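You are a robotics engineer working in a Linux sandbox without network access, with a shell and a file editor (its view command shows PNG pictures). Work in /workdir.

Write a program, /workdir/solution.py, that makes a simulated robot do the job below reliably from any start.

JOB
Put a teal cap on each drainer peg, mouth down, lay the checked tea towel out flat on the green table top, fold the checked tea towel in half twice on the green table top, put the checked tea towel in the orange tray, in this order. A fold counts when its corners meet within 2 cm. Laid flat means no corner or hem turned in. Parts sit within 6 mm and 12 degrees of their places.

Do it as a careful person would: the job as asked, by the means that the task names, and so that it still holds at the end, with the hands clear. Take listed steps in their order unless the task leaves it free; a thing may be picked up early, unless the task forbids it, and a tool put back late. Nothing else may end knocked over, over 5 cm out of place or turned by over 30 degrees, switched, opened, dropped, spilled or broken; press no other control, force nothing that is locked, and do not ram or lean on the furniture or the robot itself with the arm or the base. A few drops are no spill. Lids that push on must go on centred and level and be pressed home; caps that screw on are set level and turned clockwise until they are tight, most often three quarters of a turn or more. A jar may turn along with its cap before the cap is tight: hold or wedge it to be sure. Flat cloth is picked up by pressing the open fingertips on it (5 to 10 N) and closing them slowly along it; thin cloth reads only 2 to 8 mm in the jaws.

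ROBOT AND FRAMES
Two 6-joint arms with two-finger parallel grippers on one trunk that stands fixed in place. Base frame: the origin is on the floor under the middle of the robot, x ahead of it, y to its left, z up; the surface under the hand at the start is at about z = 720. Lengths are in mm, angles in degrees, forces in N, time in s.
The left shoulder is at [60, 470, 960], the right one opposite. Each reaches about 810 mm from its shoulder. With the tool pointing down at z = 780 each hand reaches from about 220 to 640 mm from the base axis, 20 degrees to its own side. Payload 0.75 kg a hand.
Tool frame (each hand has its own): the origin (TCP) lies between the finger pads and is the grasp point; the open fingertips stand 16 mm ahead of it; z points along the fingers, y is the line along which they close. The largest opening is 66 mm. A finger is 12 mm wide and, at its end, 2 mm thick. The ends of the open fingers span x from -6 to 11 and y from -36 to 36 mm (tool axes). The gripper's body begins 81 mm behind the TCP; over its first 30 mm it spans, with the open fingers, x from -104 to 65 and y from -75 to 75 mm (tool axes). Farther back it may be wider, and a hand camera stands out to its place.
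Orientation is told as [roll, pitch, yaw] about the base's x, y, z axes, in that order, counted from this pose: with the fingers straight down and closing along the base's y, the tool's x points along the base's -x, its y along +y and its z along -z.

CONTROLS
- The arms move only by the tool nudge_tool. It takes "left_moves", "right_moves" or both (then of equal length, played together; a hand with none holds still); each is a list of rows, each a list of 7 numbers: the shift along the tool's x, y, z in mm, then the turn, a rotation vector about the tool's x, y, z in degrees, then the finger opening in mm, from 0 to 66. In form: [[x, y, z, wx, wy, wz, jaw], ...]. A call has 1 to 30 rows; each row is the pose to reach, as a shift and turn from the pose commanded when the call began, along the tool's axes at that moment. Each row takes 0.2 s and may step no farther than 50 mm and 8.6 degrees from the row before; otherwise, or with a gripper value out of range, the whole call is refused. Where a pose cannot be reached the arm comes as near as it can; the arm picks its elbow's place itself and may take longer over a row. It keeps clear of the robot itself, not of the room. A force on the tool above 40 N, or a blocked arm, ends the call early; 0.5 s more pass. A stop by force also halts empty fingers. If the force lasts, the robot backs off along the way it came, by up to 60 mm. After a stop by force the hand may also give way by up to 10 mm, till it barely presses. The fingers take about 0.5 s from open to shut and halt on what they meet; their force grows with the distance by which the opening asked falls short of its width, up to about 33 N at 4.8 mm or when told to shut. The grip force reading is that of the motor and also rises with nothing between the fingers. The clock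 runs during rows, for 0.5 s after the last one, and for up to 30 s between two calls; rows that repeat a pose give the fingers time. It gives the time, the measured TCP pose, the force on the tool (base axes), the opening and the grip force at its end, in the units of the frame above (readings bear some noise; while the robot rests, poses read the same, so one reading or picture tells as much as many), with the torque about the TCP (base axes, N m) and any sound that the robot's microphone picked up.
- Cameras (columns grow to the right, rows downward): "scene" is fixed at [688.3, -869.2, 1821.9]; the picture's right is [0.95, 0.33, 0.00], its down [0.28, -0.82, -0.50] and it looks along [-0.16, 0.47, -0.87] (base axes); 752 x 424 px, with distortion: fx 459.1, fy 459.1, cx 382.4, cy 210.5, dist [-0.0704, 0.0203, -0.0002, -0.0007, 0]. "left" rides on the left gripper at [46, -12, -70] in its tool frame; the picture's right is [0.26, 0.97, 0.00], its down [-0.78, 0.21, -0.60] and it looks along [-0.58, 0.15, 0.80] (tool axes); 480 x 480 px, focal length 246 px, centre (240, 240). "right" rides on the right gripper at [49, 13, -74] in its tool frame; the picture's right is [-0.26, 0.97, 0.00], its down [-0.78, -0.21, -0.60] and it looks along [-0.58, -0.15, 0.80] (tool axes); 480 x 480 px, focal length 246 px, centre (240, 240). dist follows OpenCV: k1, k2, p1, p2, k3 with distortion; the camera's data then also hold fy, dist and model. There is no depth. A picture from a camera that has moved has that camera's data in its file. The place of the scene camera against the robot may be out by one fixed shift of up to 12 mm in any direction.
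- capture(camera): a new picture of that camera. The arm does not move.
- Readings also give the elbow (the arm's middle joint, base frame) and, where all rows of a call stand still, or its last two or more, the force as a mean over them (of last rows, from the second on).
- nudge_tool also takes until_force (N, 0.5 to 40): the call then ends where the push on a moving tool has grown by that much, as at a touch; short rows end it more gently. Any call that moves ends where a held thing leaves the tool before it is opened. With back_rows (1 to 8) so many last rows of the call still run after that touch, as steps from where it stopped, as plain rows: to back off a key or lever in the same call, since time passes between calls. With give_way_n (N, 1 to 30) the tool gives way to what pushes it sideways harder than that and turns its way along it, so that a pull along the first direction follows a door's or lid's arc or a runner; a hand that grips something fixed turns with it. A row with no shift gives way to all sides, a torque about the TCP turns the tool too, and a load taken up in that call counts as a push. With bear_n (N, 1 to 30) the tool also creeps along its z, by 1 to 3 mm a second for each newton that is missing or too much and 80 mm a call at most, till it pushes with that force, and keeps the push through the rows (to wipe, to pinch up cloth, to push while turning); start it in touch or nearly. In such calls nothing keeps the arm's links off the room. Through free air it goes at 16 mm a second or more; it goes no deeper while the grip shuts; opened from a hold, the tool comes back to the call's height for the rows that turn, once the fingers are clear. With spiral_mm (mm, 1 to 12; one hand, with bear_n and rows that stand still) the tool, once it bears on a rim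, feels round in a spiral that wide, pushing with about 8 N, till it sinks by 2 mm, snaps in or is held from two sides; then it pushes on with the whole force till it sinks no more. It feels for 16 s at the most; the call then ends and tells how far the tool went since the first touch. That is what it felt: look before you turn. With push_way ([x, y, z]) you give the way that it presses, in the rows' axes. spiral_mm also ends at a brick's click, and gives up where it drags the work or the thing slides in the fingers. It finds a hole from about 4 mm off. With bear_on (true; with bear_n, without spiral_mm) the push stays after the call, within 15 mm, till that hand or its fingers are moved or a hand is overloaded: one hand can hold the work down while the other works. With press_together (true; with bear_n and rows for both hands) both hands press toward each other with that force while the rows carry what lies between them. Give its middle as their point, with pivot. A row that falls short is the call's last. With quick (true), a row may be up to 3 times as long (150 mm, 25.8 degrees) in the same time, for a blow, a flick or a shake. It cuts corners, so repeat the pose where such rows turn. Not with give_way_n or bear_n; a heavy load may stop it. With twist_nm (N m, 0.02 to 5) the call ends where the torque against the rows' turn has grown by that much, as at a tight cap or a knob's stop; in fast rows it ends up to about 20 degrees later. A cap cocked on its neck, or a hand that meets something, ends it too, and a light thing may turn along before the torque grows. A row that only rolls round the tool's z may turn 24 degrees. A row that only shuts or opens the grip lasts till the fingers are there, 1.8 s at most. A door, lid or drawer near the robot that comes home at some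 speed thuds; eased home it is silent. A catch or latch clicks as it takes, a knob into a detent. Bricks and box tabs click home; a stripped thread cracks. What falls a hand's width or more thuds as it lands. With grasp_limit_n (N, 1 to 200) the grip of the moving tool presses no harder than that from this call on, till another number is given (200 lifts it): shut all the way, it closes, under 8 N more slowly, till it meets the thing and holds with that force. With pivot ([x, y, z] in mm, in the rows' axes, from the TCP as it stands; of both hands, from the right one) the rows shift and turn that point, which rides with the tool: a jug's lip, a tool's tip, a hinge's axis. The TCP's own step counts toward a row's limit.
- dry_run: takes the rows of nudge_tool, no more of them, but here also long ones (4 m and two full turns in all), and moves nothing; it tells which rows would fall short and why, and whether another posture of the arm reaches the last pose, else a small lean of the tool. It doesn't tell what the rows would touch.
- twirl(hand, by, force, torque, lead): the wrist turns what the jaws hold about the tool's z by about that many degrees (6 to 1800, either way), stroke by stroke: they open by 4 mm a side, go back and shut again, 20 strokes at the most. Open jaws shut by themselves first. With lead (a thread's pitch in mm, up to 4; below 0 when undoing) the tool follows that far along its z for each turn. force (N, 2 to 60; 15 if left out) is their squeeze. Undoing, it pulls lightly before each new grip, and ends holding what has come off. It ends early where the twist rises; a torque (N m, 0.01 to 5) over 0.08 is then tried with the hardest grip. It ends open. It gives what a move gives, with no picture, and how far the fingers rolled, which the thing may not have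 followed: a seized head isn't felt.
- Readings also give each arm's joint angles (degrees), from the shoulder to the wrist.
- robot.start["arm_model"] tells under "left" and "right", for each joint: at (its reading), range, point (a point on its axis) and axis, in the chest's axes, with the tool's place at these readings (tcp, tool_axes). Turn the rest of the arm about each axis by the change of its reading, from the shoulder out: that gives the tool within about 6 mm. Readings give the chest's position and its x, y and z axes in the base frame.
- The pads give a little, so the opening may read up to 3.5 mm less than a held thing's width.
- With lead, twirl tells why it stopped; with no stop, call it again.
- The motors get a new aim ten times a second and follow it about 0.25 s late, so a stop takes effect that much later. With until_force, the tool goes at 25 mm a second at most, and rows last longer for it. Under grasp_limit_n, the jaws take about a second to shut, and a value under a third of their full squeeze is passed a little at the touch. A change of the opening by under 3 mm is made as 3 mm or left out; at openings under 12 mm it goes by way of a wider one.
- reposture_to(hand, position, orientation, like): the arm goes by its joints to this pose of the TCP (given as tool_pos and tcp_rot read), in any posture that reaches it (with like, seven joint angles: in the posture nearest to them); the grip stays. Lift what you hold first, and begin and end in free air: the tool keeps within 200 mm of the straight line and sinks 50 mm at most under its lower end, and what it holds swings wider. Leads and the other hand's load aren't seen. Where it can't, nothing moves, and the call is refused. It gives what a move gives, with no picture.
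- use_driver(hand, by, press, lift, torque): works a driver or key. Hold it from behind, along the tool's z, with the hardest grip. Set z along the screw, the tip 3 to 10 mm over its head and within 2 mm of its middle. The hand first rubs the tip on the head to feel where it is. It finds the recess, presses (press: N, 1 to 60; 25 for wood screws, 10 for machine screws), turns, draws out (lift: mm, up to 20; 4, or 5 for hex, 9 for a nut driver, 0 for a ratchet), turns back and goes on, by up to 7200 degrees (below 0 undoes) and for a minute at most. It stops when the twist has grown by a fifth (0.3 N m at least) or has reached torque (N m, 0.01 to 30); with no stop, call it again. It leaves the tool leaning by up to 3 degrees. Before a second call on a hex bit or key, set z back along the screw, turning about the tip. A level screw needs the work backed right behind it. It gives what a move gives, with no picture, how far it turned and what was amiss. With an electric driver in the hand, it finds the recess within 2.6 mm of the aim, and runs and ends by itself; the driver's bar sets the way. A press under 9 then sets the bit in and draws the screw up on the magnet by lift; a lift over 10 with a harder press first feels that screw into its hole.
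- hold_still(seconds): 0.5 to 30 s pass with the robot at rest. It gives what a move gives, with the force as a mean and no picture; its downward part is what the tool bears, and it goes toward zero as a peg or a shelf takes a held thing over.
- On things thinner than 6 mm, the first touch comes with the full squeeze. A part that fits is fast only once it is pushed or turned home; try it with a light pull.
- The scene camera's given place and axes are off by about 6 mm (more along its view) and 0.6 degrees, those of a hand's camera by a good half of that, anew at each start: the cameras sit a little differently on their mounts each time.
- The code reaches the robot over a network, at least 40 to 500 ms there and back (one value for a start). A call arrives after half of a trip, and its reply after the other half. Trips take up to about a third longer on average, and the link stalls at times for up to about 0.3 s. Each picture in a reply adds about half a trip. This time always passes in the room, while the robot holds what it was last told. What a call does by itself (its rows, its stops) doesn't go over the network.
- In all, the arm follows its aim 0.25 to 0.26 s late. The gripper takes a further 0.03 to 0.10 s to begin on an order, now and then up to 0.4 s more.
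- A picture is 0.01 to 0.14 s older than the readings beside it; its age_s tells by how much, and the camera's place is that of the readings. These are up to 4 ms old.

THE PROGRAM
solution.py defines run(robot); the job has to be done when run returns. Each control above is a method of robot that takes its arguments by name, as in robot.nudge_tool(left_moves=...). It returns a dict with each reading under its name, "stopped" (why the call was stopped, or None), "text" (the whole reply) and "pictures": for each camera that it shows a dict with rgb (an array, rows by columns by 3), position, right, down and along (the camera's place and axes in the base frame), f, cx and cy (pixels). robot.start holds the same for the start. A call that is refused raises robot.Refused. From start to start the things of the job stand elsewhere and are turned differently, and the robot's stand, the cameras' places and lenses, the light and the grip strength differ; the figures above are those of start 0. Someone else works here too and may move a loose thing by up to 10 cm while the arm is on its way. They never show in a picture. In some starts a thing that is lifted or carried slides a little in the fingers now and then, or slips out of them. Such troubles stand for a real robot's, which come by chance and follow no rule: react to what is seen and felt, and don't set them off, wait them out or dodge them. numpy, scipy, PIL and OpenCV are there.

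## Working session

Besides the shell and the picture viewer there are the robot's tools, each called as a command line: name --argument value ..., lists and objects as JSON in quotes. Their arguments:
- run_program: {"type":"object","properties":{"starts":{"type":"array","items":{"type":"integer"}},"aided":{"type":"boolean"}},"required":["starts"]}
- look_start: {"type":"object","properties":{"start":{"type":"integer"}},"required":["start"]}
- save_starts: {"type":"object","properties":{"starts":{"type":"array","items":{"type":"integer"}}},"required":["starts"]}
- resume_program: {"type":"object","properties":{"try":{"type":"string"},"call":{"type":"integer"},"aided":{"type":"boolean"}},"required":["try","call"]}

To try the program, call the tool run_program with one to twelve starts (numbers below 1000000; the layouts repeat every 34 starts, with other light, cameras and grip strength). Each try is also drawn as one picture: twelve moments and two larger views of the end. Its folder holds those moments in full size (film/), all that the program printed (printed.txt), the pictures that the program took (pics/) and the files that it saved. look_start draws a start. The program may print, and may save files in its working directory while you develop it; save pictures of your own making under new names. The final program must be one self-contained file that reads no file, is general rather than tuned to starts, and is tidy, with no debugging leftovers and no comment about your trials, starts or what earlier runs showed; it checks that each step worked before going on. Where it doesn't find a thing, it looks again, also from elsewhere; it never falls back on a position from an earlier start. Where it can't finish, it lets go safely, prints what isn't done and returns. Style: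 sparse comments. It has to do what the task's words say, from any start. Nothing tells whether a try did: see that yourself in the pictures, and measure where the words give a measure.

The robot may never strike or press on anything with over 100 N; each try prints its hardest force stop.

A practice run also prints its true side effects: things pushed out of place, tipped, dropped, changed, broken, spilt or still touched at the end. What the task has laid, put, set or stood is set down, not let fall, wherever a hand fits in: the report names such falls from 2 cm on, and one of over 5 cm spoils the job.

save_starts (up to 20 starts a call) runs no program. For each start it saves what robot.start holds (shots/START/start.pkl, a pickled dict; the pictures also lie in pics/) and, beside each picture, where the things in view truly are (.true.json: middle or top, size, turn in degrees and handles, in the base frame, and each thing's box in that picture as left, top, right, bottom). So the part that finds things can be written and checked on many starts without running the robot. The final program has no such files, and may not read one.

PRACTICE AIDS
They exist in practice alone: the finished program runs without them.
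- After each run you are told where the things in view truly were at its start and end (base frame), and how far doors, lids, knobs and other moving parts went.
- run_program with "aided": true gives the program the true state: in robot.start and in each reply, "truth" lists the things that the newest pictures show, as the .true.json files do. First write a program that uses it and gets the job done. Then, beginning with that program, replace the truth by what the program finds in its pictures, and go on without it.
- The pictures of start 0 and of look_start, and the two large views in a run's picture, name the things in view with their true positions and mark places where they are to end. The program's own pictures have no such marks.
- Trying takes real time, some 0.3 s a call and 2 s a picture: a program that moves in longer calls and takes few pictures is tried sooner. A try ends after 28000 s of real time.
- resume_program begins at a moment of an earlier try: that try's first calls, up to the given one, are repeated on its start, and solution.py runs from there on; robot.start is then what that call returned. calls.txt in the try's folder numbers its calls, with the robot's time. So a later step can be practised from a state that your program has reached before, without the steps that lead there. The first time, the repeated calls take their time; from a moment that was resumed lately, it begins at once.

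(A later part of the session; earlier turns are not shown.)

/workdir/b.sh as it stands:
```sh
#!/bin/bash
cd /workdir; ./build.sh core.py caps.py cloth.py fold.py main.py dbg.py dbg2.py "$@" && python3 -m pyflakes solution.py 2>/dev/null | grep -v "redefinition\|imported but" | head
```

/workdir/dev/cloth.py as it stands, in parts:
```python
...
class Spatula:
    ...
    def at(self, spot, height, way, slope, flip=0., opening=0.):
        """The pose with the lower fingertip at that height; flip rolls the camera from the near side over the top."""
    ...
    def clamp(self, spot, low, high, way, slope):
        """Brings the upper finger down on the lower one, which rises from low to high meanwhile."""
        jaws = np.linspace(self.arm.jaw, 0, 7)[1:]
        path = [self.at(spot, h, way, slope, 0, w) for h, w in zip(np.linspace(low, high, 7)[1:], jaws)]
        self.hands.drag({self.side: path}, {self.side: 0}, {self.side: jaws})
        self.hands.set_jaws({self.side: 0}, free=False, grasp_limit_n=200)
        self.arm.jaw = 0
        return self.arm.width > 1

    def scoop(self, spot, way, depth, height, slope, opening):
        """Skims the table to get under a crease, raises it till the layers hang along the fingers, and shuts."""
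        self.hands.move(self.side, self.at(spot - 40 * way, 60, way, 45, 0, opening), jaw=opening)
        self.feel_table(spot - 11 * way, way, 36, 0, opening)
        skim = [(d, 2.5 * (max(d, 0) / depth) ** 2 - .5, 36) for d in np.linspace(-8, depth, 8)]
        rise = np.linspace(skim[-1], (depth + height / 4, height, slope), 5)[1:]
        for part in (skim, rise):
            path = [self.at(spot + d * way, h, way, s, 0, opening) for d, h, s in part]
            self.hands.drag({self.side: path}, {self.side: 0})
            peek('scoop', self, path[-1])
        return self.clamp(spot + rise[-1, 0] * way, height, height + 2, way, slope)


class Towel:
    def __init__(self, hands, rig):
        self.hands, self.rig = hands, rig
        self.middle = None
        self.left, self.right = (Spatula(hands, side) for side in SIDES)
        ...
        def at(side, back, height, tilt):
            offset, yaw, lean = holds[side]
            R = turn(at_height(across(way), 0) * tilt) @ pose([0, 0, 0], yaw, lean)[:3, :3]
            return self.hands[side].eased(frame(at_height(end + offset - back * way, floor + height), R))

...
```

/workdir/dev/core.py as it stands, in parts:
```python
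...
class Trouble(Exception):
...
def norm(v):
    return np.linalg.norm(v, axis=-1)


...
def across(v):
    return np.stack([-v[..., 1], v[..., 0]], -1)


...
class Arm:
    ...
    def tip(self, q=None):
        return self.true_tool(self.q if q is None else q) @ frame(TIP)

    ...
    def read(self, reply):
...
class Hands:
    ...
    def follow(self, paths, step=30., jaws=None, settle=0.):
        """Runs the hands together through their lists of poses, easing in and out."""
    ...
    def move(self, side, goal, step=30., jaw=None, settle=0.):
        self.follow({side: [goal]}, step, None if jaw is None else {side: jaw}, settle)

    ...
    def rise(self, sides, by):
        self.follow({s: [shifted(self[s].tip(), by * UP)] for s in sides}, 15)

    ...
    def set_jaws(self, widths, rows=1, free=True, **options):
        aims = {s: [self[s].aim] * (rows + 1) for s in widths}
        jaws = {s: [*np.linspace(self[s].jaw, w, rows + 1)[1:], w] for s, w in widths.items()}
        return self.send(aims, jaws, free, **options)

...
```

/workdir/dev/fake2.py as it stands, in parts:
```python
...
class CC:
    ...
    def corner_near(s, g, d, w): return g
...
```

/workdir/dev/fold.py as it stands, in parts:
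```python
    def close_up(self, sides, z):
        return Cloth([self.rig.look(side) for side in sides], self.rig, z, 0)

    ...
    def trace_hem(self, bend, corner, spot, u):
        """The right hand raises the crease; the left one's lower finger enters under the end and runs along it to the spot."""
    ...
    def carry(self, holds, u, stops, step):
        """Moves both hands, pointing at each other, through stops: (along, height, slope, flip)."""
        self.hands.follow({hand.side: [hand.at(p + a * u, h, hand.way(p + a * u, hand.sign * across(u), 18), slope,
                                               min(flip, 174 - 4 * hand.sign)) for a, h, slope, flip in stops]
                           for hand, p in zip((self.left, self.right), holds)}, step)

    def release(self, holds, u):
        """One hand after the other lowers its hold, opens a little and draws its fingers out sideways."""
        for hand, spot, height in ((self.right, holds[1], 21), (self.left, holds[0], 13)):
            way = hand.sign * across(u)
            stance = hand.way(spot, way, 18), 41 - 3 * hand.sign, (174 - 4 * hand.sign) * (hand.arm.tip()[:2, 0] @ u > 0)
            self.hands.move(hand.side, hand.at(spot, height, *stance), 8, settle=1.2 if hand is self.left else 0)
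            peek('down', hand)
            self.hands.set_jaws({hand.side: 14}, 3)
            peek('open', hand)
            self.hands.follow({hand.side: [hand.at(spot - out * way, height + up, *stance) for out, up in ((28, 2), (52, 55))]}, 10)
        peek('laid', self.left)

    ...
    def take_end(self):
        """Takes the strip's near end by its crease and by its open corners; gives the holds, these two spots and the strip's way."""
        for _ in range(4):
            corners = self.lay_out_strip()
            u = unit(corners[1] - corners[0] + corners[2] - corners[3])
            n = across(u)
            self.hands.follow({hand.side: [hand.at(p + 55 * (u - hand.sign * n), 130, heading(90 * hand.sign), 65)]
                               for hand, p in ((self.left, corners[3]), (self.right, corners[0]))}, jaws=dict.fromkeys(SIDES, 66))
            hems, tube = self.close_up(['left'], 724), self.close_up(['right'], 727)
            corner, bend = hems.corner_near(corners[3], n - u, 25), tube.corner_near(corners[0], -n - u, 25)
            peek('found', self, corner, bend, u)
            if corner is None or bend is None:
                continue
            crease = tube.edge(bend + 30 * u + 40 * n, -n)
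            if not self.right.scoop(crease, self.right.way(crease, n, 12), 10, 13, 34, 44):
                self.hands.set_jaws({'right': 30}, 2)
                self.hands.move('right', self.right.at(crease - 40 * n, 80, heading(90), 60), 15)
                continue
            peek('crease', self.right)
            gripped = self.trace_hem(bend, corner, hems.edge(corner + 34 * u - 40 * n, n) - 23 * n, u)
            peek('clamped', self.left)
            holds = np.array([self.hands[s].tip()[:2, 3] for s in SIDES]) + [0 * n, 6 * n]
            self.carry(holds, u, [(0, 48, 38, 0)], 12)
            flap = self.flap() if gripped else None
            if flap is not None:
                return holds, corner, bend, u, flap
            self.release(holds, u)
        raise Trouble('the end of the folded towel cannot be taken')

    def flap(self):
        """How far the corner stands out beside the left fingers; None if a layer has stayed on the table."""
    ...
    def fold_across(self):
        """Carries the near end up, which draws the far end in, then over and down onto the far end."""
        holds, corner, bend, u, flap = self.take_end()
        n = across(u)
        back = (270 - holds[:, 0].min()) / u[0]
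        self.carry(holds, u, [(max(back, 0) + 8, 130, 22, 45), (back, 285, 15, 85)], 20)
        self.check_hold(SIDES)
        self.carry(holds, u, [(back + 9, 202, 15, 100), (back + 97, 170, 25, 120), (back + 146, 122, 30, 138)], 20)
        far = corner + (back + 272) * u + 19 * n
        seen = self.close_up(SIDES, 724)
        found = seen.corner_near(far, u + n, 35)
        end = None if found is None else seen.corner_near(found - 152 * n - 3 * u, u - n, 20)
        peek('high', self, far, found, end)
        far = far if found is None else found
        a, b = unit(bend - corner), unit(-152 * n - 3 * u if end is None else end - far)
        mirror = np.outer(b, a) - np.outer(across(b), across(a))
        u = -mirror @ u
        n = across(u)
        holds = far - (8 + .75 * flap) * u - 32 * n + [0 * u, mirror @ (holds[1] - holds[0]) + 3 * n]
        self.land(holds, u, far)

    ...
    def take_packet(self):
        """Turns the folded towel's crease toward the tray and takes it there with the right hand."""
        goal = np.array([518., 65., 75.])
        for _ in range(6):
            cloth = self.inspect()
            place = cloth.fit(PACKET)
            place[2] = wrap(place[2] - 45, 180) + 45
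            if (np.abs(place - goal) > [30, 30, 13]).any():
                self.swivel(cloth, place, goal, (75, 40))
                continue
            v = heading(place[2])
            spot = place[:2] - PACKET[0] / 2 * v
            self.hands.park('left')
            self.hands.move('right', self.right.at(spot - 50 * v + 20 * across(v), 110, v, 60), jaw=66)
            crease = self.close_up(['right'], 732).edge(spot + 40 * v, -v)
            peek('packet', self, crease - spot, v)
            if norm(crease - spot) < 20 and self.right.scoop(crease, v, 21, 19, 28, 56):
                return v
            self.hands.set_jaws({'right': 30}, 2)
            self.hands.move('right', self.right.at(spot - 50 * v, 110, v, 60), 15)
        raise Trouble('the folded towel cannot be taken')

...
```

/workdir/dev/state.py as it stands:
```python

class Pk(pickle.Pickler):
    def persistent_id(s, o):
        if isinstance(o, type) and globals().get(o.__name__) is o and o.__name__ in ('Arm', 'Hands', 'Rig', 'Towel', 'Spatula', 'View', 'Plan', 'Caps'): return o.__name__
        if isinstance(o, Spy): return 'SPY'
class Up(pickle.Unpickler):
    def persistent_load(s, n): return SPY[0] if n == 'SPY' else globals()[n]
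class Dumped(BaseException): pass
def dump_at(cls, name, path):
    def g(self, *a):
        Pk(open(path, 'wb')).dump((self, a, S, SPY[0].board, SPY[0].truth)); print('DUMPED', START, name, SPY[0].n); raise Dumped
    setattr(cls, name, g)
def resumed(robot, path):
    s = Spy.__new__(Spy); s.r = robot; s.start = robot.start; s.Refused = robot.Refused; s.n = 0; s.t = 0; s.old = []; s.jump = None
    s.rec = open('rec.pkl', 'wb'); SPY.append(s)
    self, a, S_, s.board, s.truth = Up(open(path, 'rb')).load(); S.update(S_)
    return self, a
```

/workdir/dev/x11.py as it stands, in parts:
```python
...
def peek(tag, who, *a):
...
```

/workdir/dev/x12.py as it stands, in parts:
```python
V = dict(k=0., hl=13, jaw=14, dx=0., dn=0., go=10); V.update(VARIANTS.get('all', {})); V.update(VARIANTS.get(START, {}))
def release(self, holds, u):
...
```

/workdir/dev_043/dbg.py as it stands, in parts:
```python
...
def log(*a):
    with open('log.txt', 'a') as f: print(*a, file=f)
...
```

View /workdir/v/m.png

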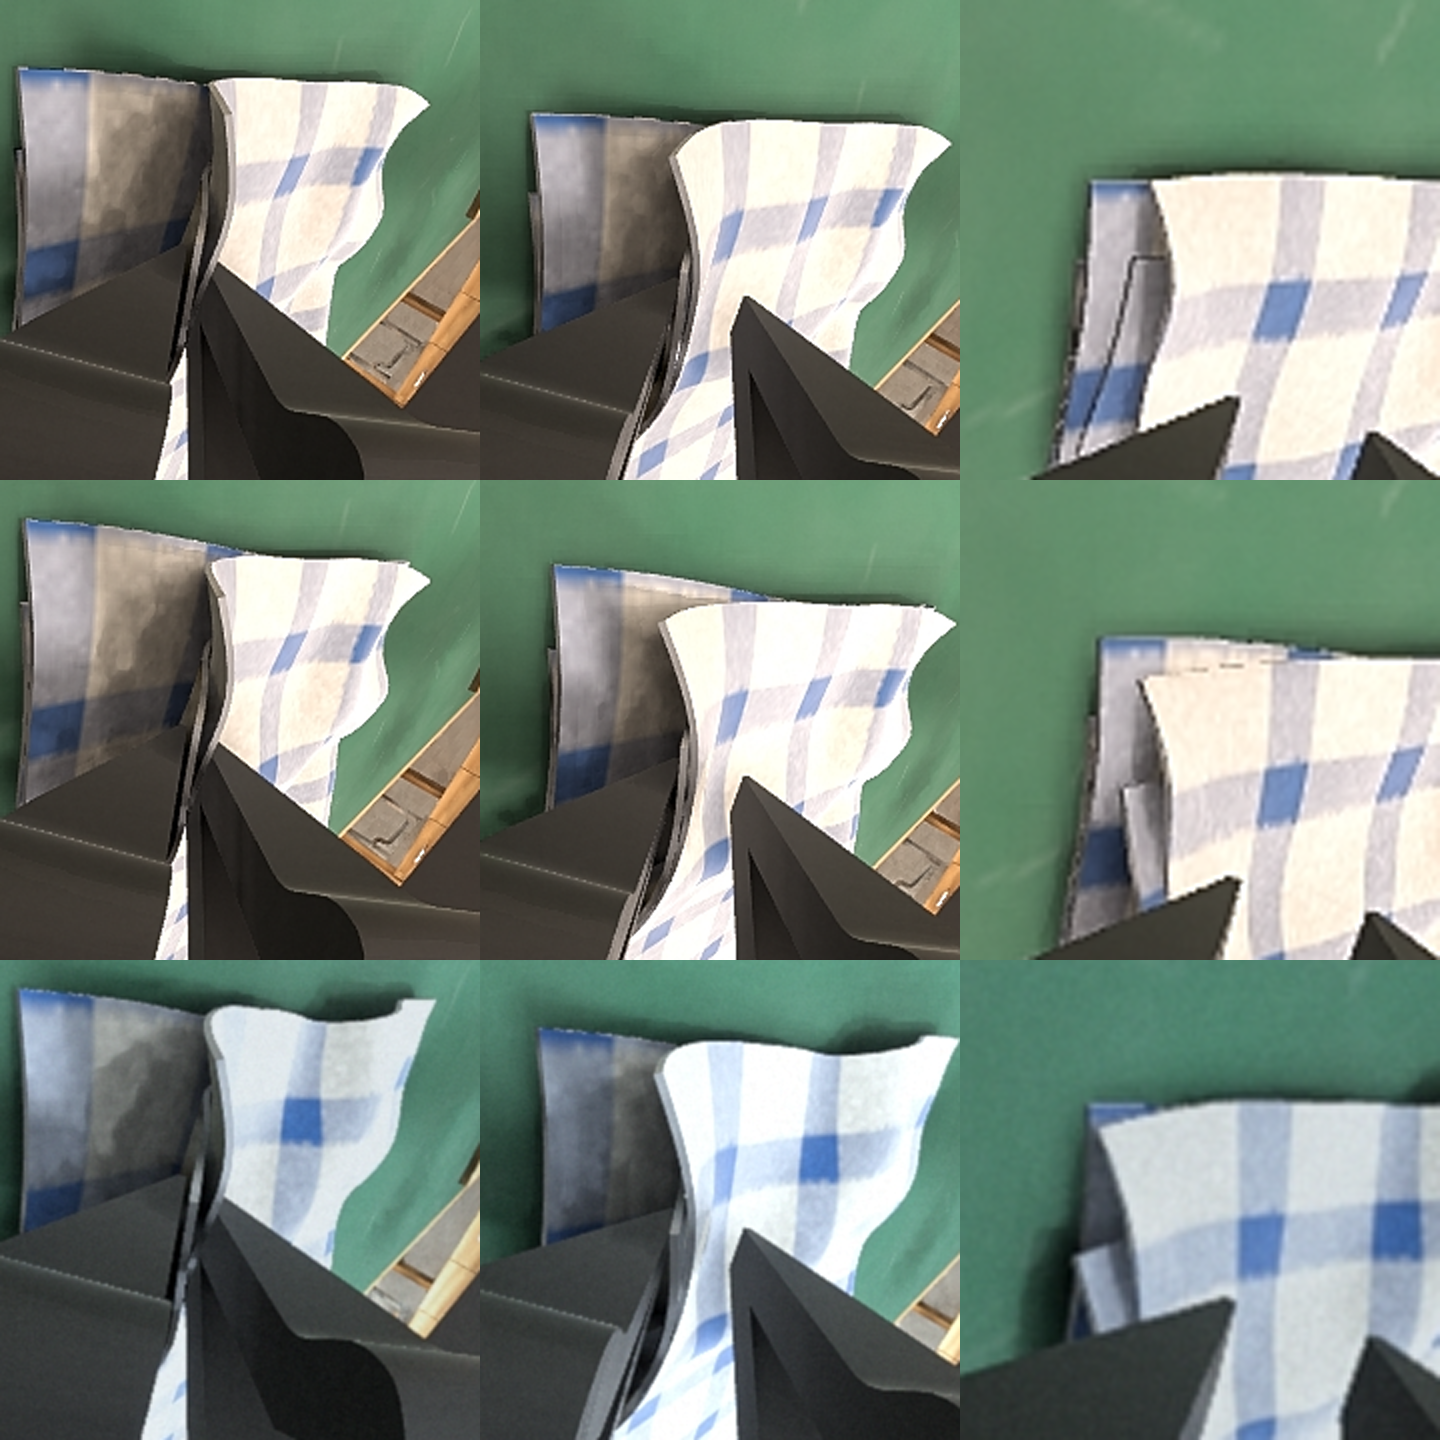

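```bash
cd /workdir; cat >> dev/x12.py <<'E'
V.setdefault('p', (-16, -5, -2))
def land(self, holds, u, far):
    self.carry(holds, u, [(V['p'][0], 70, 37, 178), (V['p'][1], 34, 42, 178)], 12)
    found = self.close_up(['left'], 722.5).corner_near(far, u + across(u), 25)
    peek('low', self, far, found, u)
    holds = holds + (0 if found is None else found - far)
    self.carry(holds, u, [(V['p'][2], 21, 42, 178)], 8)
    self.release(holds, u)
Towel.land = land
E
echo "{'all': dict(k=.9, dx=-2., dn=1.5, p=(-30, -11, -4))}" > dev/variants.txt; ./b.sh x11.py state.py x12.py
```

```text
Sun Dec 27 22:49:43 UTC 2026
```

resume_program --try "046_start209" --call 129 --aided true

```text
start 209: the program ran to its end; ended at 222 s after 12 calls; force stops 0; side effects: none; picture: runs/055_start209/film.png
truly, at the start (base frame, mm): teal bottle cap middle [335.0, -518.0, 734.0], turned -90.0 degrees; teal bottle cap middle [325.0, -459.0, 734.0], turned -40.0 degrees; teal bottle cap middle [335.0, -400.0, 734.0], turned 10.0 degrees; teal bottle cap middle [325.0, -341.0, 734.0], turned 60.0 degrees; teal bottle cap middle [335.0, -282.0, 734.0], turned 110.0 degrees; checked tea towel middle [502.0, 169.0, 721.0], its own corners [[249.0, 29.0, 721.0], [710.0, -9.0, 722.0], [748.0, 305.0, 721.0], [286.0, 343.0, 721.0]], 100% lying open; green table top top [548.0, -200.0, 720.0], turned -90.0 degrees; orange tray top [613.0, -400.0, 724.0], turned 0.0 degrees; draining board middle [378.0, -400.0, 724.0], turned 0.0 degrees; cap drainer middle [420.0, -400.0, 746.0], turned 0.0 degrees
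truly, at the end (base frame, mm): teal bottle cap middle [335.0, -518.0, 734.0], turned -90.0 degrees; teal bottle cap middle [325.0, -459.0, 734.0], turned -40.0 degrees; teal bottle cap middle [335.0, -400.0, 734.0], turned 10.0 degrees; teal bottle cap middle [325.0, -341.0, 734.0], turned 60.0 degrees; teal bottle cap middle [335.0, -282.0, 734.0], turned 110.0 degrees; checked tea towel middle [417.0, 73.0, 726.0], its own corners [[547.0, 106.0, 722.0], [533.0, 110.0, 724.0], [548.0, 96.0, 723.0], [535.0, 108.0, 721.0]], 26% lying open; green table top top [548.0, -200.0, 720.0], turned -90.0 degrees; orange tray top [613.0, -400.0, 724.0], turned 0.0 degrees; cap drainer middle [420.0, -400.0, 746.0], turned 0.0 degrees; draining board middle [378.0, -400.0, 724.0], turned 0.0 degrees; orange tray middle [613.0, -400.0, 735.0], turned 0.0 degrees
{'k': 0.9, 'dx': -2.0, 'dn': 1.5, 'p': (-30, -11, -4)} ['down [[2,-19,30],[-18,-11,32],[-12,-2,1]] tip [-37,-29] swing -1', 'open [[6,-13,16],[-14,-8,25],[-12,-2,1]]', 'laid [[4,-9,3],[-15,-1,4],[-12,-2,1]]']
```

resume_program --try "046_start200" --call 131 --aided true

```text
start 200: the program ran to its end; ended at 218 s after 12 calls; force stops 0; side effects: none; picture: runs/056_start200/film.png
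truly, at the start (base frame, mm): teal bottle cap middle [335.0, -518.0, 734.0], turned -90.0 degrees; teal bottle cap middle [325.0, -459.0, 734.0], turned -40.0 degrees; teal bottle cap middle [335.0, -400.0, 734.0], turned 10.0 degrees; teal bottle cap middle [325.0, -341.0, 734.0], turned 60.0 degrees; teal bottle cap middle [335.0, -282.0, 734.0], turned 110.0 degrees; checked tea towel middle [460.0, 200.0, 720.0], its own corners [[220.0, 91.0, 676.0], [645.0, -2.0, 722.0], [720.0, 306.0, 721.0], [267.0, 398.0, 721.0]], 100% lying open; green table top top [548.0, -200.0, 720.0], turned -90.0 degrees; orange tray top [613.0, -400.0, 724.0], turned 0.0 degrees; cap drainer middle [420.0, -400.0, 746.0], turned 0.0 degrees; draining board middle [378.0, -400.0, 724.0], turned 0.0 degrees
truly, at the end (base frame, mm): teal bottle cap middle [335.0, -518.0, 734.0], turned -90.0 degrees; teal bottle cap middle [325.0, -459.0, 734.0], turned -40.0 degrees; teal bottle cap middle [335.0, -400.0, 734.0], turned 10.0 degrees; teal bottle cap middle [325.0, -341.0, 734.0], turned 60.0 degrees; teal bottle cap middle [335.0, -282.0, 734.0], turned 110.0 degrees; checked tea towel middle [414.0, 75.0, 726.0], its own corners [[545.0, 113.0, 721.0], [527.0, 120.0, 728.0], [541.0, 109.0, 723.0], [532.0, 115.0, 721.0]], 26% lying open; green table top top [548.0, -200.0, 720.0], turned -90.0 degrees; orange tray top [613.0, -400.0, 724.0], turned 0.0 degrees; cap drainer middle [420.0, -400.0, 746.0], turned 0.0 degrees; draining board middle [378.0, -400.0, 724.0], turned 0.0 degrees; orange tray middle [613.0, -400.0, 735.0], turned 0.0 degrees
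{'k': 0.9, 'dx': -2.0, 'dn': 1.5, 'p': (-30, -11, -4)} ['down [[0,-17,30],[-19,-12,34],[-13,-3,1]] tip [-35,-35] swing -1', 'open [[-1,-10,22],[-18,-8,30],[-13,-3,1]]', 'laid [[-2,-5,3],[-19,0,8],[-13,-3,1]]']
```

resume_program --try "046_start203" --call 130 --aided true

```text
start 203: the program ran to its end; ended at 216 s after 12 calls; force stops 0; side effects: none; picture: runs/057_start203/film.png
truly, at the start (base frame, mm): teal bottle cap middle [335.0, -518.0, 734.0], turned -90.0 degrees; teal bottle cap middle [325.0, -459.0, 734.0], turned -40.0 degrees; teal bottle cap middle [335.0, -400.0, 734.0], turned 10.0 degrees; teal bottle cap middle [325.0, -341.0, 734.0], turned 60.0 degrees; teal bottle cap middle [335.0, -282.0, 734.0], turned 110.0 degrees; checked tea towel middle [462.0, 138.0, 720.0], its own corners [[219.0, 21.0, 683.0], [654.0, -58.0, 722.0], [718.0, 252.0, 721.0], [262.0, 330.0, 721.0]], 100% lying open; green table top top [548.0, -200.0, 720.0], turned -90.0 degrees; orange tray top [613.0, -400.0, 724.0], turned 0.0 degrees; cap drainer middle [420.0, -400.0, 746.0], turned 0.0 degrees; draining board middle [378.0, -400.0, 724.0], turned 0.0 degrees; orange tray middle [613.0, -400.0, 735.0], turned 0.0 degrees; folded yellow t-shirt middle [471.0, -688.0, 751.0], turned -89.0 degrees; folded yellow t-shirt middle [469.0, -685.0, 730.0], turned -91.0 degrees
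truly, at the end (base frame, mm): teal bottle cap middle [335.0, -518.0, 734.0], turned -90.0 degrees; teal bottle cap middle [325.0, -459.0, 734.0], turned -40.0 degrees; teal bottle cap middle [335.0, -400.0, 734.0], turned 10.0 degrees; teal bottle cap middle [325.0, -341.0, 734.0], turned 60.0 degrees; teal bottle cap middle [335.0, -282.0, 734.0], turned 110.0 degrees; checked tea towel middle [411.0, 84.0, 725.0], its own corners [[546.0, 119.0, 721.0], [526.0, 120.0, 726.0], [539.0, 114.0, 723.0], [535.0, 123.0, 721.0]], 27% lying open; green table top top [548.0, -200.0, 720.0], turned -90.0 degrees; orange tray top [613.0, -400.0, 724.0], turned 0.0 degrees; cap drainer middle [420.0, -400.0, 746.0], turned 0.0 degrees; draining board middle [378.0, -400.0, 724.0], turned 0.0 degrees; orange tray middle [613.0, -400.0, 735.0], turned 0.0 degrees
{'k': 0.9, 'dx': -2.0, 'dn': 1.5, 'p': (-30, -11, -4)} ['down [[-1,-17,26],[-20,-15,30],[-12,0,1]] tip [-41,-29] swing -2', 'open [[-2,-11,16],[-18,-11,24],[-12,0,1]]', 'laid [[-5,-7,3],[-19,-6,6],[-12,0,1]]']
```

resume_program --try "046_start208" --call 158 --aided true

```text
start 208: the program ran to its end; ended at 283 s after 14 calls; force stops 0; side effects: none; picture: runs/058_start208/film.png
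truly, at the start (base frame, mm): teal bottle cap middle [285.0, -468.0, 734.0], turned -90.0 degrees; teal bottle cap middle [275.0, -409.0, 734.0], turned -40.0 degrees; teal bottle cap middle [285.0, -350.0, 734.0], turned 10.0 degrees; teal bottle cap middle [275.0, -291.0, 734.0], turned 60.0 degrees; teal bottle cap middle [285.0, -232.0, 734.0], turned 110.0 degrees; checked tea towel middle [380.0, 229.0, 718.0], its own corners [[182.0, 112.0, 643.0], [569.0, 32.0, 722.0], [635.0, 342.0, 721.0], [182.0, 421.0, 712.0]], 97% lying open; green table top top [498.0, -150.0, 720.0], turned -90.0 degrees; orange tray top [563.0, -350.0, 724.0], turned 0.0 degrees; cap drainer middle [370.0, -350.0, 746.0], turned 0.0 degrees; draining board middle [328.0, -350.0, 724.0], turned 0.0 degrees; orange tray middle [563.0, -350.0, 735.0], turned 0.0 degrees; folded yellow t-shirt middle [421.0, -638.0, 751.0], turned -89.0 degrees; folded yellow t-shirt middle [419.0, -635.0, 730.0], turned -91.0 degrees
truly, at the end (base frame, mm): teal bottle cap middle [285.0, -468.0, 734.0], turned -90.0 degrees; teal bottle cap middle [275.0, -409.0, 734.0], turned -40.0 degrees; teal bottle cap middle [285.0, -350.0, 734.0], turned 10.0 degrees; teal bottle cap middle [275.0, -291.0, 734.0], turned 60.0 degrees; teal bottle cap middle [285.0, -232.0, 734.0], turned 110.0 degrees; checked tea towel middle [409.0, 94.0, 725.0], its own corners [[545.0, 127.0, 721.0], [526.0, 127.0, 725.0], [541.0, 118.0, 723.0], [533.0, 132.0, 721.0]], 26% lying open; green table top top [498.0, -150.0, 720.0], turned -90.0 degrees; orange tray top [563.0, -350.0, 724.0], turned 0.0 degrees; cap drainer middle [370.0, -350.0, 746.0], turned 0.0 degrees; draining board middle [328.0, -350.0, 724.0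], turned 0.0 degrees; orange tray middle [563.0, -350.0, 735.0], turned 0.0 degrees
{'k': 0.9, 'dx': -2.0, 'dn': 1.5, 'p': (-30, -11, -4)} ['down [[1,-20,27],[-20,-17,29],[-13,-1,1]] tip [-32,-36] swing -1', 'open [[0,-14,21],[-18,-14,25],[-13,0,1]]', 'laid [[0,-10,3],[-18,-7,5],[-13,0,1]]']
```

```bash
cd /workdir; for k in 210 209 201; do grep -A6 PACKET runs/046_start$k/log.txt | cut -c1-150; done; python3 - <<'E'
import cv2,numpy as np
rows=[cv2.imread('runs/046_start%d/strip.jpg'%k)[:,-240*6:] for k in (210,209,201,202)]
cv2.imwrite('v/m.png',np.vstack(rows))
E
```

```text
PACKET [-1, -3] 72 [[4, -5, 2], [-12, 0, 4], [-13, -1, 1]]
  scoop floor 0.0 miss [1.8, -0.9, 2.7] F [-7, -6, 4] [[4, -5, 2], [-12, 0, 4], [-14, -2, 1]]
  scoop floor 0.0 miss [-0.8, -2.1, -3.8] F [8, 6, -5] [[3, -5, 2], [-12, -1, 4], [-14, -2, 1]]
186 inspect at [477, 191, 3] [[1, 8, -2], [-2, -4, 1], [2, 3, 3], [-2, -6, -2]] open 0.27 top 28 max 14
PACKET [0, -1] 72 [[-4, -3, 6], [-12, -1, 4], [-14, -2, 1]]
  scoop floor -0.1 miss [0.6, -1.9, 3.5] F [-7, -6, 4] [[-3, -2, 6], [-11, -1, 4], [-14, -3, 1]]
  scoop floor -0.1 miss [1.5, -1.1, -1.9] F [7, 5, -5] [[-3, -2, 6], [-11, -1, 4], [-13, -2, 1]]
  taken [[-3, -2, 6], [-11, -1, 4], [-13, -2, 1]] 1.7 [-137, 597]
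  rim [[-17, 0, 7], [-12, -1, 4], [-14, -1, 1]] 1.7 [-68, 268]
  in [[-20, 7, 10], [-11, -1, 8], [-15, 3, 5]] 1.7 [-58, 126]
  end [[-20, 7, 10], [-11, 0, 8], [-15, 3, 5]] 65.8 [-59, 126] 1.0394646909259917 True
PACKET [1, 4] 72 [[5, -10, 2], [-13, -3, 4], [-12, -2, 1]]
  scoop floor 2.9 miss [0.2, 0.8, -0.2] F [-7, -8, 4] [[5, -10, 2], [-13, -3, 4], [-12, -2, 1]]
  scoop floor 2.9 miss [-0.6, -0.9, -7.6] F [7, 5, -5] [[5, -10, 2], [-13, -3, 4], [-13, -2, 1]]
  taken [[6, -11, 2], [-13, -4, 4], [-13, -2, 1]] 3.2 [-133, 587]
  rim [[8, -10, 2], [-11, -5, 4], [-12, -3, 1]] 3.2 [-73, 226]
  in [[14, 6, 5], [0, 0, 7], [-12, -1, 5]] 3.2 [-80, 77]
  end [[14, 6, 5], [0, 0, 7], [-12, -1, 5]] 65.6 [-80, 77] 1.0342975093638078 True
PACKET [-1, -4] 70 [[5, -6, 1], [-11, -2, 4], [-13, 1, 1]]
  scoop floor 0.5 miss [1.6, -0.8, -0.4] F [-8, -7, 5] [[5, -6, 2], [-11, -2, 4], [-13, 1, 1]]
  scoop floor 0.5 miss [-0.9, -1.9, -8.4] F [8, 6, -7] [[5, -6, 2], [-11, -2, 4], [-13, 1, 1]]
  taken [[5, -5, 1], [-11, -2, 4], [-13, 1, 1]] 8.8 [-84, 550]
  rim [[5, -3, 1], [-10, -2, 4], [-14, 0, 1]] 8.8 [-81, 237]
  in [[1, 1, 7], [-6, -2, 7], [-16, 0, 5]] 8.8 [-88, 88]
  end [[1, 1, 7], [-6, -2, 7], [-16, 0, 5]] 65.5 [-88, 88] 1.0519520463679362 True
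```

View /workdir/v/m.png

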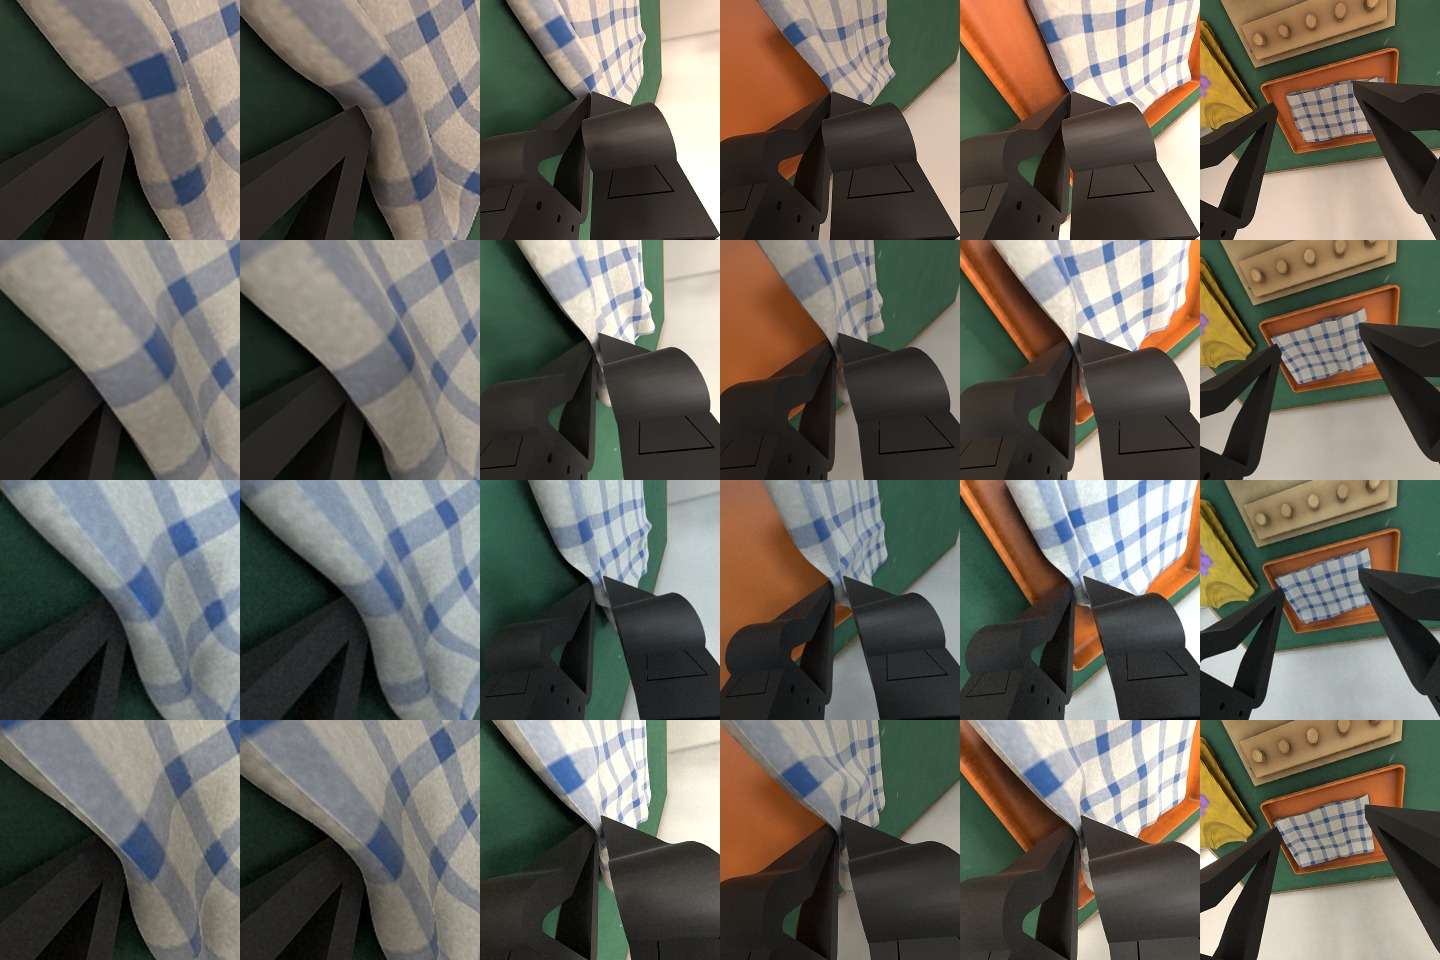

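```bash
cd /workdir; python3 - <<'E'
import glob,re
for run in ('042','043','045','046'):
  out=[]; out1=[]
  for d in sorted(glob.glob('runs/%s_start*'%run), key=lambda s:int(s.split('start')[-1])):
    L=open(d+'/log.txt').read().split('\n')
    for i,l in enumerate(L):
        if l.startswith(('PACKET','FOUND')) and i+3<len(L) and 'scoop' in L[i+1]:
            m=re.search(r'floor (\S+) miss \[.*?, .*?, (\S+)\]',L[i+1])
            nxt=L[i+3]; w=re.search(r'\]\] (\S+)',nxt) if nxt.startswith(('  taken','  crease')) else None
            (out if l[0]=='P' else out1).append('%s:%s>%s'%(d.split('start')[-1],m.group(2),w.group(1) if w else 'X'))
  print(run,'strip',' '.join(out1)); print(run,'packet',' '.join(out))
E
```

```text
042 strip 12:0.9>2.0 14:2.0>2.2 16:-0.6>2.1 18:1.9>2.0 21:-0.5>2.2 23:0.7>1.9 25:2.5>1.8 28:1.6>2.0 29:0.5>1.9 32:0.8>2.3 33:0.6>2.1
042 packet 12:0.3>3.1 14:0.7>2.2 16:-0.6>3.1 18:-0.4>4.0 21:-1.8>3.6 23:0.7>3.7 25:1.4>3.6 28:-0.5>11.2 29:0.4>2.3 32:-0.5>3.7 33:0.7>3.3
043 strip 34:-0.4>2.2 35:0.3>2.2 36:0.7>1.9 37:0.3>2.1 38:0.9>2.0 39:-0.0>2.2 40:-0.1>2.0 41:-0.7>2.1 42:1.6>2.0 43:0.3>2.0 44:2.4>2.0 45:0.0>2.0
043 packet 
045 strip 200:-0.5>1.9 201:1.6>2.1 202:0.7>2.0 203:0.8>1.9 204:-1.3>1.9 205:0.7>2.2 206:1.5>2.0 207:1.8>1.9 208:0.0>2.0 209:1.0>2.0 210:1.1>2.2 211:1.3>2.0
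045 packet 200:0.0>3.2 201:1.2>3.1 202:-0.3>8.8 203:0.1>6.8 204:-0.9>3.2 205:-0.2>8.6 206:-0.2>2.3 207:1.3>2.8 208:0.3>8.8 209:0.3>3.6 210:-0.9>3.6 211:-1.6>3.0
046 strip 200:-0.6>1.9 201:0.9>2.1 202:0.4>2.0 203:-2.1>2.1 204:0.3>1.9 205:2.7>2.2 206:-0.3>2.0 207:2.3>1.9 208:0.7>2.0 209:0.5>2.0 210:0.9>2.2 211:1.4>2.0
046 packet 200:0.5>8.3 201:-0.4>8.8 202:0.8>3.6 203:1.3>3.4 204:-0.5>3.5 205:-0.6>4.1 206:0.3>2.9 207:0.7>8.4 208:-1.3>3.2 209:-0.2>3.2 210:2.7>X 210:3.5>1.7 211:-0.0>2.6
```

```bash
cd /workdir; python3 - <<'E'
p='dev/fold.py'; s=open(p).read()
old=s[s.index('        """One hand after the other lowers'):s.index("        peek('laid'")]
new='''        """One hand after the other lowers its hold, opens a little and draws its fingers out, the left one under the corner."""
        for hand, spot, height, askew in ((self.right, holds[1], 21, 0), (self.left, holds[0], 13, .9)):
            way, flipped = hand.sign * across(u), hand.arm.tip()[:2, 0] @ u > 0
            stance = hand.way(spot, way, 18), 41 - 3 * hand.sign, (174 - 4 * hand.sign) * flipped
            self.hands.move(hand.side, hand.at(spot, height, *stance), 8, settle=1.2 if hand is self.left else 0)
            peek('down', hand)
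            self.hands.set_jaws({hand.side: 14}, 3)
            peek('open', hand)
            self.hands.follow({hand.side: [hand.at(spot - out * way + askew * flipped * on * u, height + up, *stance)
                                           for out, on, up in ((28, 28, 2), (52, 36, 55))]}, 10)
'''
s=s.replace(old,new)
s=s.replace("far - (8 + .75 * flap) * u - 32 * n","far - (8 + .75 * flap) * u - 31 * n")
s=s.replace("""        goal = np.array([518., 65., 75.])
""","""        goal, climb = np.array([518., 65., 75.]), 2.5
""")
old=s[s.index("            if norm(crease - spot) < 20 and self.right.scoop"):s.index("        raise Trouble('the folded towel cannot be taken')")]
new='''            if norm(crease - spot) > 20:
                continue
            if self.right.scoop(crease, v, 21, 19, 28, 56, climb) > 2:
                return v
            self.right.let_go(crease, v)
            climb = 0
'''
s=s.replace(old,new)
old=s[s.index("            if not self.right.scoop(crease, self.right.way(crease, n, 12)"):s.index("            peek('crease'")]
new='''            way = self.right.way(crease, n, 12)
            if self.right.scoop(crease, way, 10, 13, 34, 44) <= 1:
                self.right.let_go(crease, way)
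                continue
'''
s=s.replace(old,new)
s=s.replace("""            gripped = self.trace_hem(""","""            width = self.trace_hem(""").replace("self.flap() if gripped else None","self.flap() if width > 1 else None")
open(p,'w').write(s)
p='dev/cloth.py'; s=open(p).read()
s=s.replace('''        """Brings the upper finger down on the lower one, which rises from low to high meanwhile."""''','''        """Brings the upper finger down on the lower one, which rises from low to high meanwhile; gives the opening."""''')
s=s.replace("""        self.arm.jaw = 0
        return self.arm.width > 1
""","""        self.arm.jaw = 0
        return self.arm.width
""")
s=s.replace("def scoop(self, spot, way, depth, height, slope, opening):","def scoop(self, spot, way, depth, height, slope, opening, climb=2.5):")
s=s.replace("[(d, 2.5 * (max(d, 0)","[(d, climb * (max(d, 0)")
s=s.replace("""        return self.clamp(spot + rise[-1, 0] * way, height, height + 2, way, slope)
""","""        return self.clamp(spot + rise[-1, 0] * way, height, height + 2, way, slope)

    def let_go(self, spot, way):
        self.hands.set_jaws({self.side: 30}, 2)
        self.hands.follow({self.side: [self.at(spot - back * way, height, way, slope, 0, 30)
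                                       for back, height, slope in ((15, 14, 38), (45, 80, 55))]}, 12)
""")
open(p,'w').write(s)
E
echo "{}" > dev/variants.txt; ./b.sh x11.py state.py; cat dev/fake2.py | head -30; export OMP_NUM_THREADS=1; python3 dev/fake2.py 040_start1 8 | tail -5
```

```text
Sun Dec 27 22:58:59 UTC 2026
# offline kinematic test of fold_across + put_in_tray with ideal perception. usage: fake2.py TRY [angle]
import sys, os, runpy, numpy as np, pickle, traceback
base = sys.argv[1]; ang = float(sys.argv[2]) if len(sys.argv) > 2 else 8
d = '/tmp/fake_start' + base.split('start')[-1]; os.makedirs(d, exist_ok=True); os.chdir(d); os.system('rm -f *.txt *.jpg')
G = {}; exec(compile(open('/workdir/solution.py').read(), 'solution.py', 'exec'), G)
R = G['load_rec']('/workdir/runs/%s/rec.pkl' % base)
class Fake:
    Refused = RuntimeError
    def __init__(s):
        s.old = R[:20]; s.start = R[0][2]; s.t = 0
        s.arms = {k: G['Arm'](k, s.start) for k in G['SIDES']}
        s.last = dict([r[2] for r in s.old if 'left_width' in r[2]][-1])
        for a in s.arms.values(): a.read(s.last)
        s.lo = {k: np.full(6, 999.) for k in s.arms}; s.hi = {k: np.full(6, -999.) for k in s.arms}
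    def capture(s, camera): return [r[2] for r in s.old if r[1].get('camera') == camera][-1]
    def nudge_tool(s, **k):
        for side, a in s.arms.items():
            if side + '_moves' in k:
                T0 = a.chain(a.q)[0]; prev = np.zeros(6); assert len(k[side + '_moves']) <= 30; n = len(k[side + '_moves'])
                for r in k[side + '_moves']:
                    assert np.linalg.norm(np.array(r[:3]) - prev[:3]) <= 50 and 0 <= r[6] <= 66, r
                    assert np.linalg.norm(G['rotvec'](G['turn'](prev[3:6]).T @ G['turn'](r[3:6]))) <= 8.6, r
                    prev = np.array(r[:6]); q0 = a.q; a.q = a.solve(T0 @ G['nudged'](r), a.q, True)
                    if np.abs(a.q - q0).max() > 22: print('fast joint', side, q0.round(), a.q.round())
                    s.lo[side] = np.minimum(s.lo[side], a.q); s.hi[side] = np.maximum(s.hi[side], a.q)
                s.last[side + '_joint angles'] = np.insert(a.q, 2, 0); s.last[side + '_tool_pos'] = a.chain(a.q)[0][:3, 3]; s.last[side + '_width'] = max(r[6], 2.3)
        s.t += .2 * n + .7; s.last['stopped'] = None; s.last['text'] = ''
        return dict(s.last)
F = Fake(); spy = G['Spy'](F); G['SPY'].append(spy); H = G['Hands'](spy); rig = G['Rig'](spy, H)
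cache = '/tmp/cal_%s.pkl' % base
fast joint right [ 53.  26. 113.  77.  17.  -7.] [ 54.  28. 115. 109.  16. -35.]
t 102.99999999999997
t 159.49999999999994
left [ 10.  -9.  49.   1.  23. -66.] [ 54.  63. 133. 158.  90. 159.]
right [ -15.   13.   47.  -10.   16. -107.] [ 58.  66. 119. 156.  92. 143.]
```

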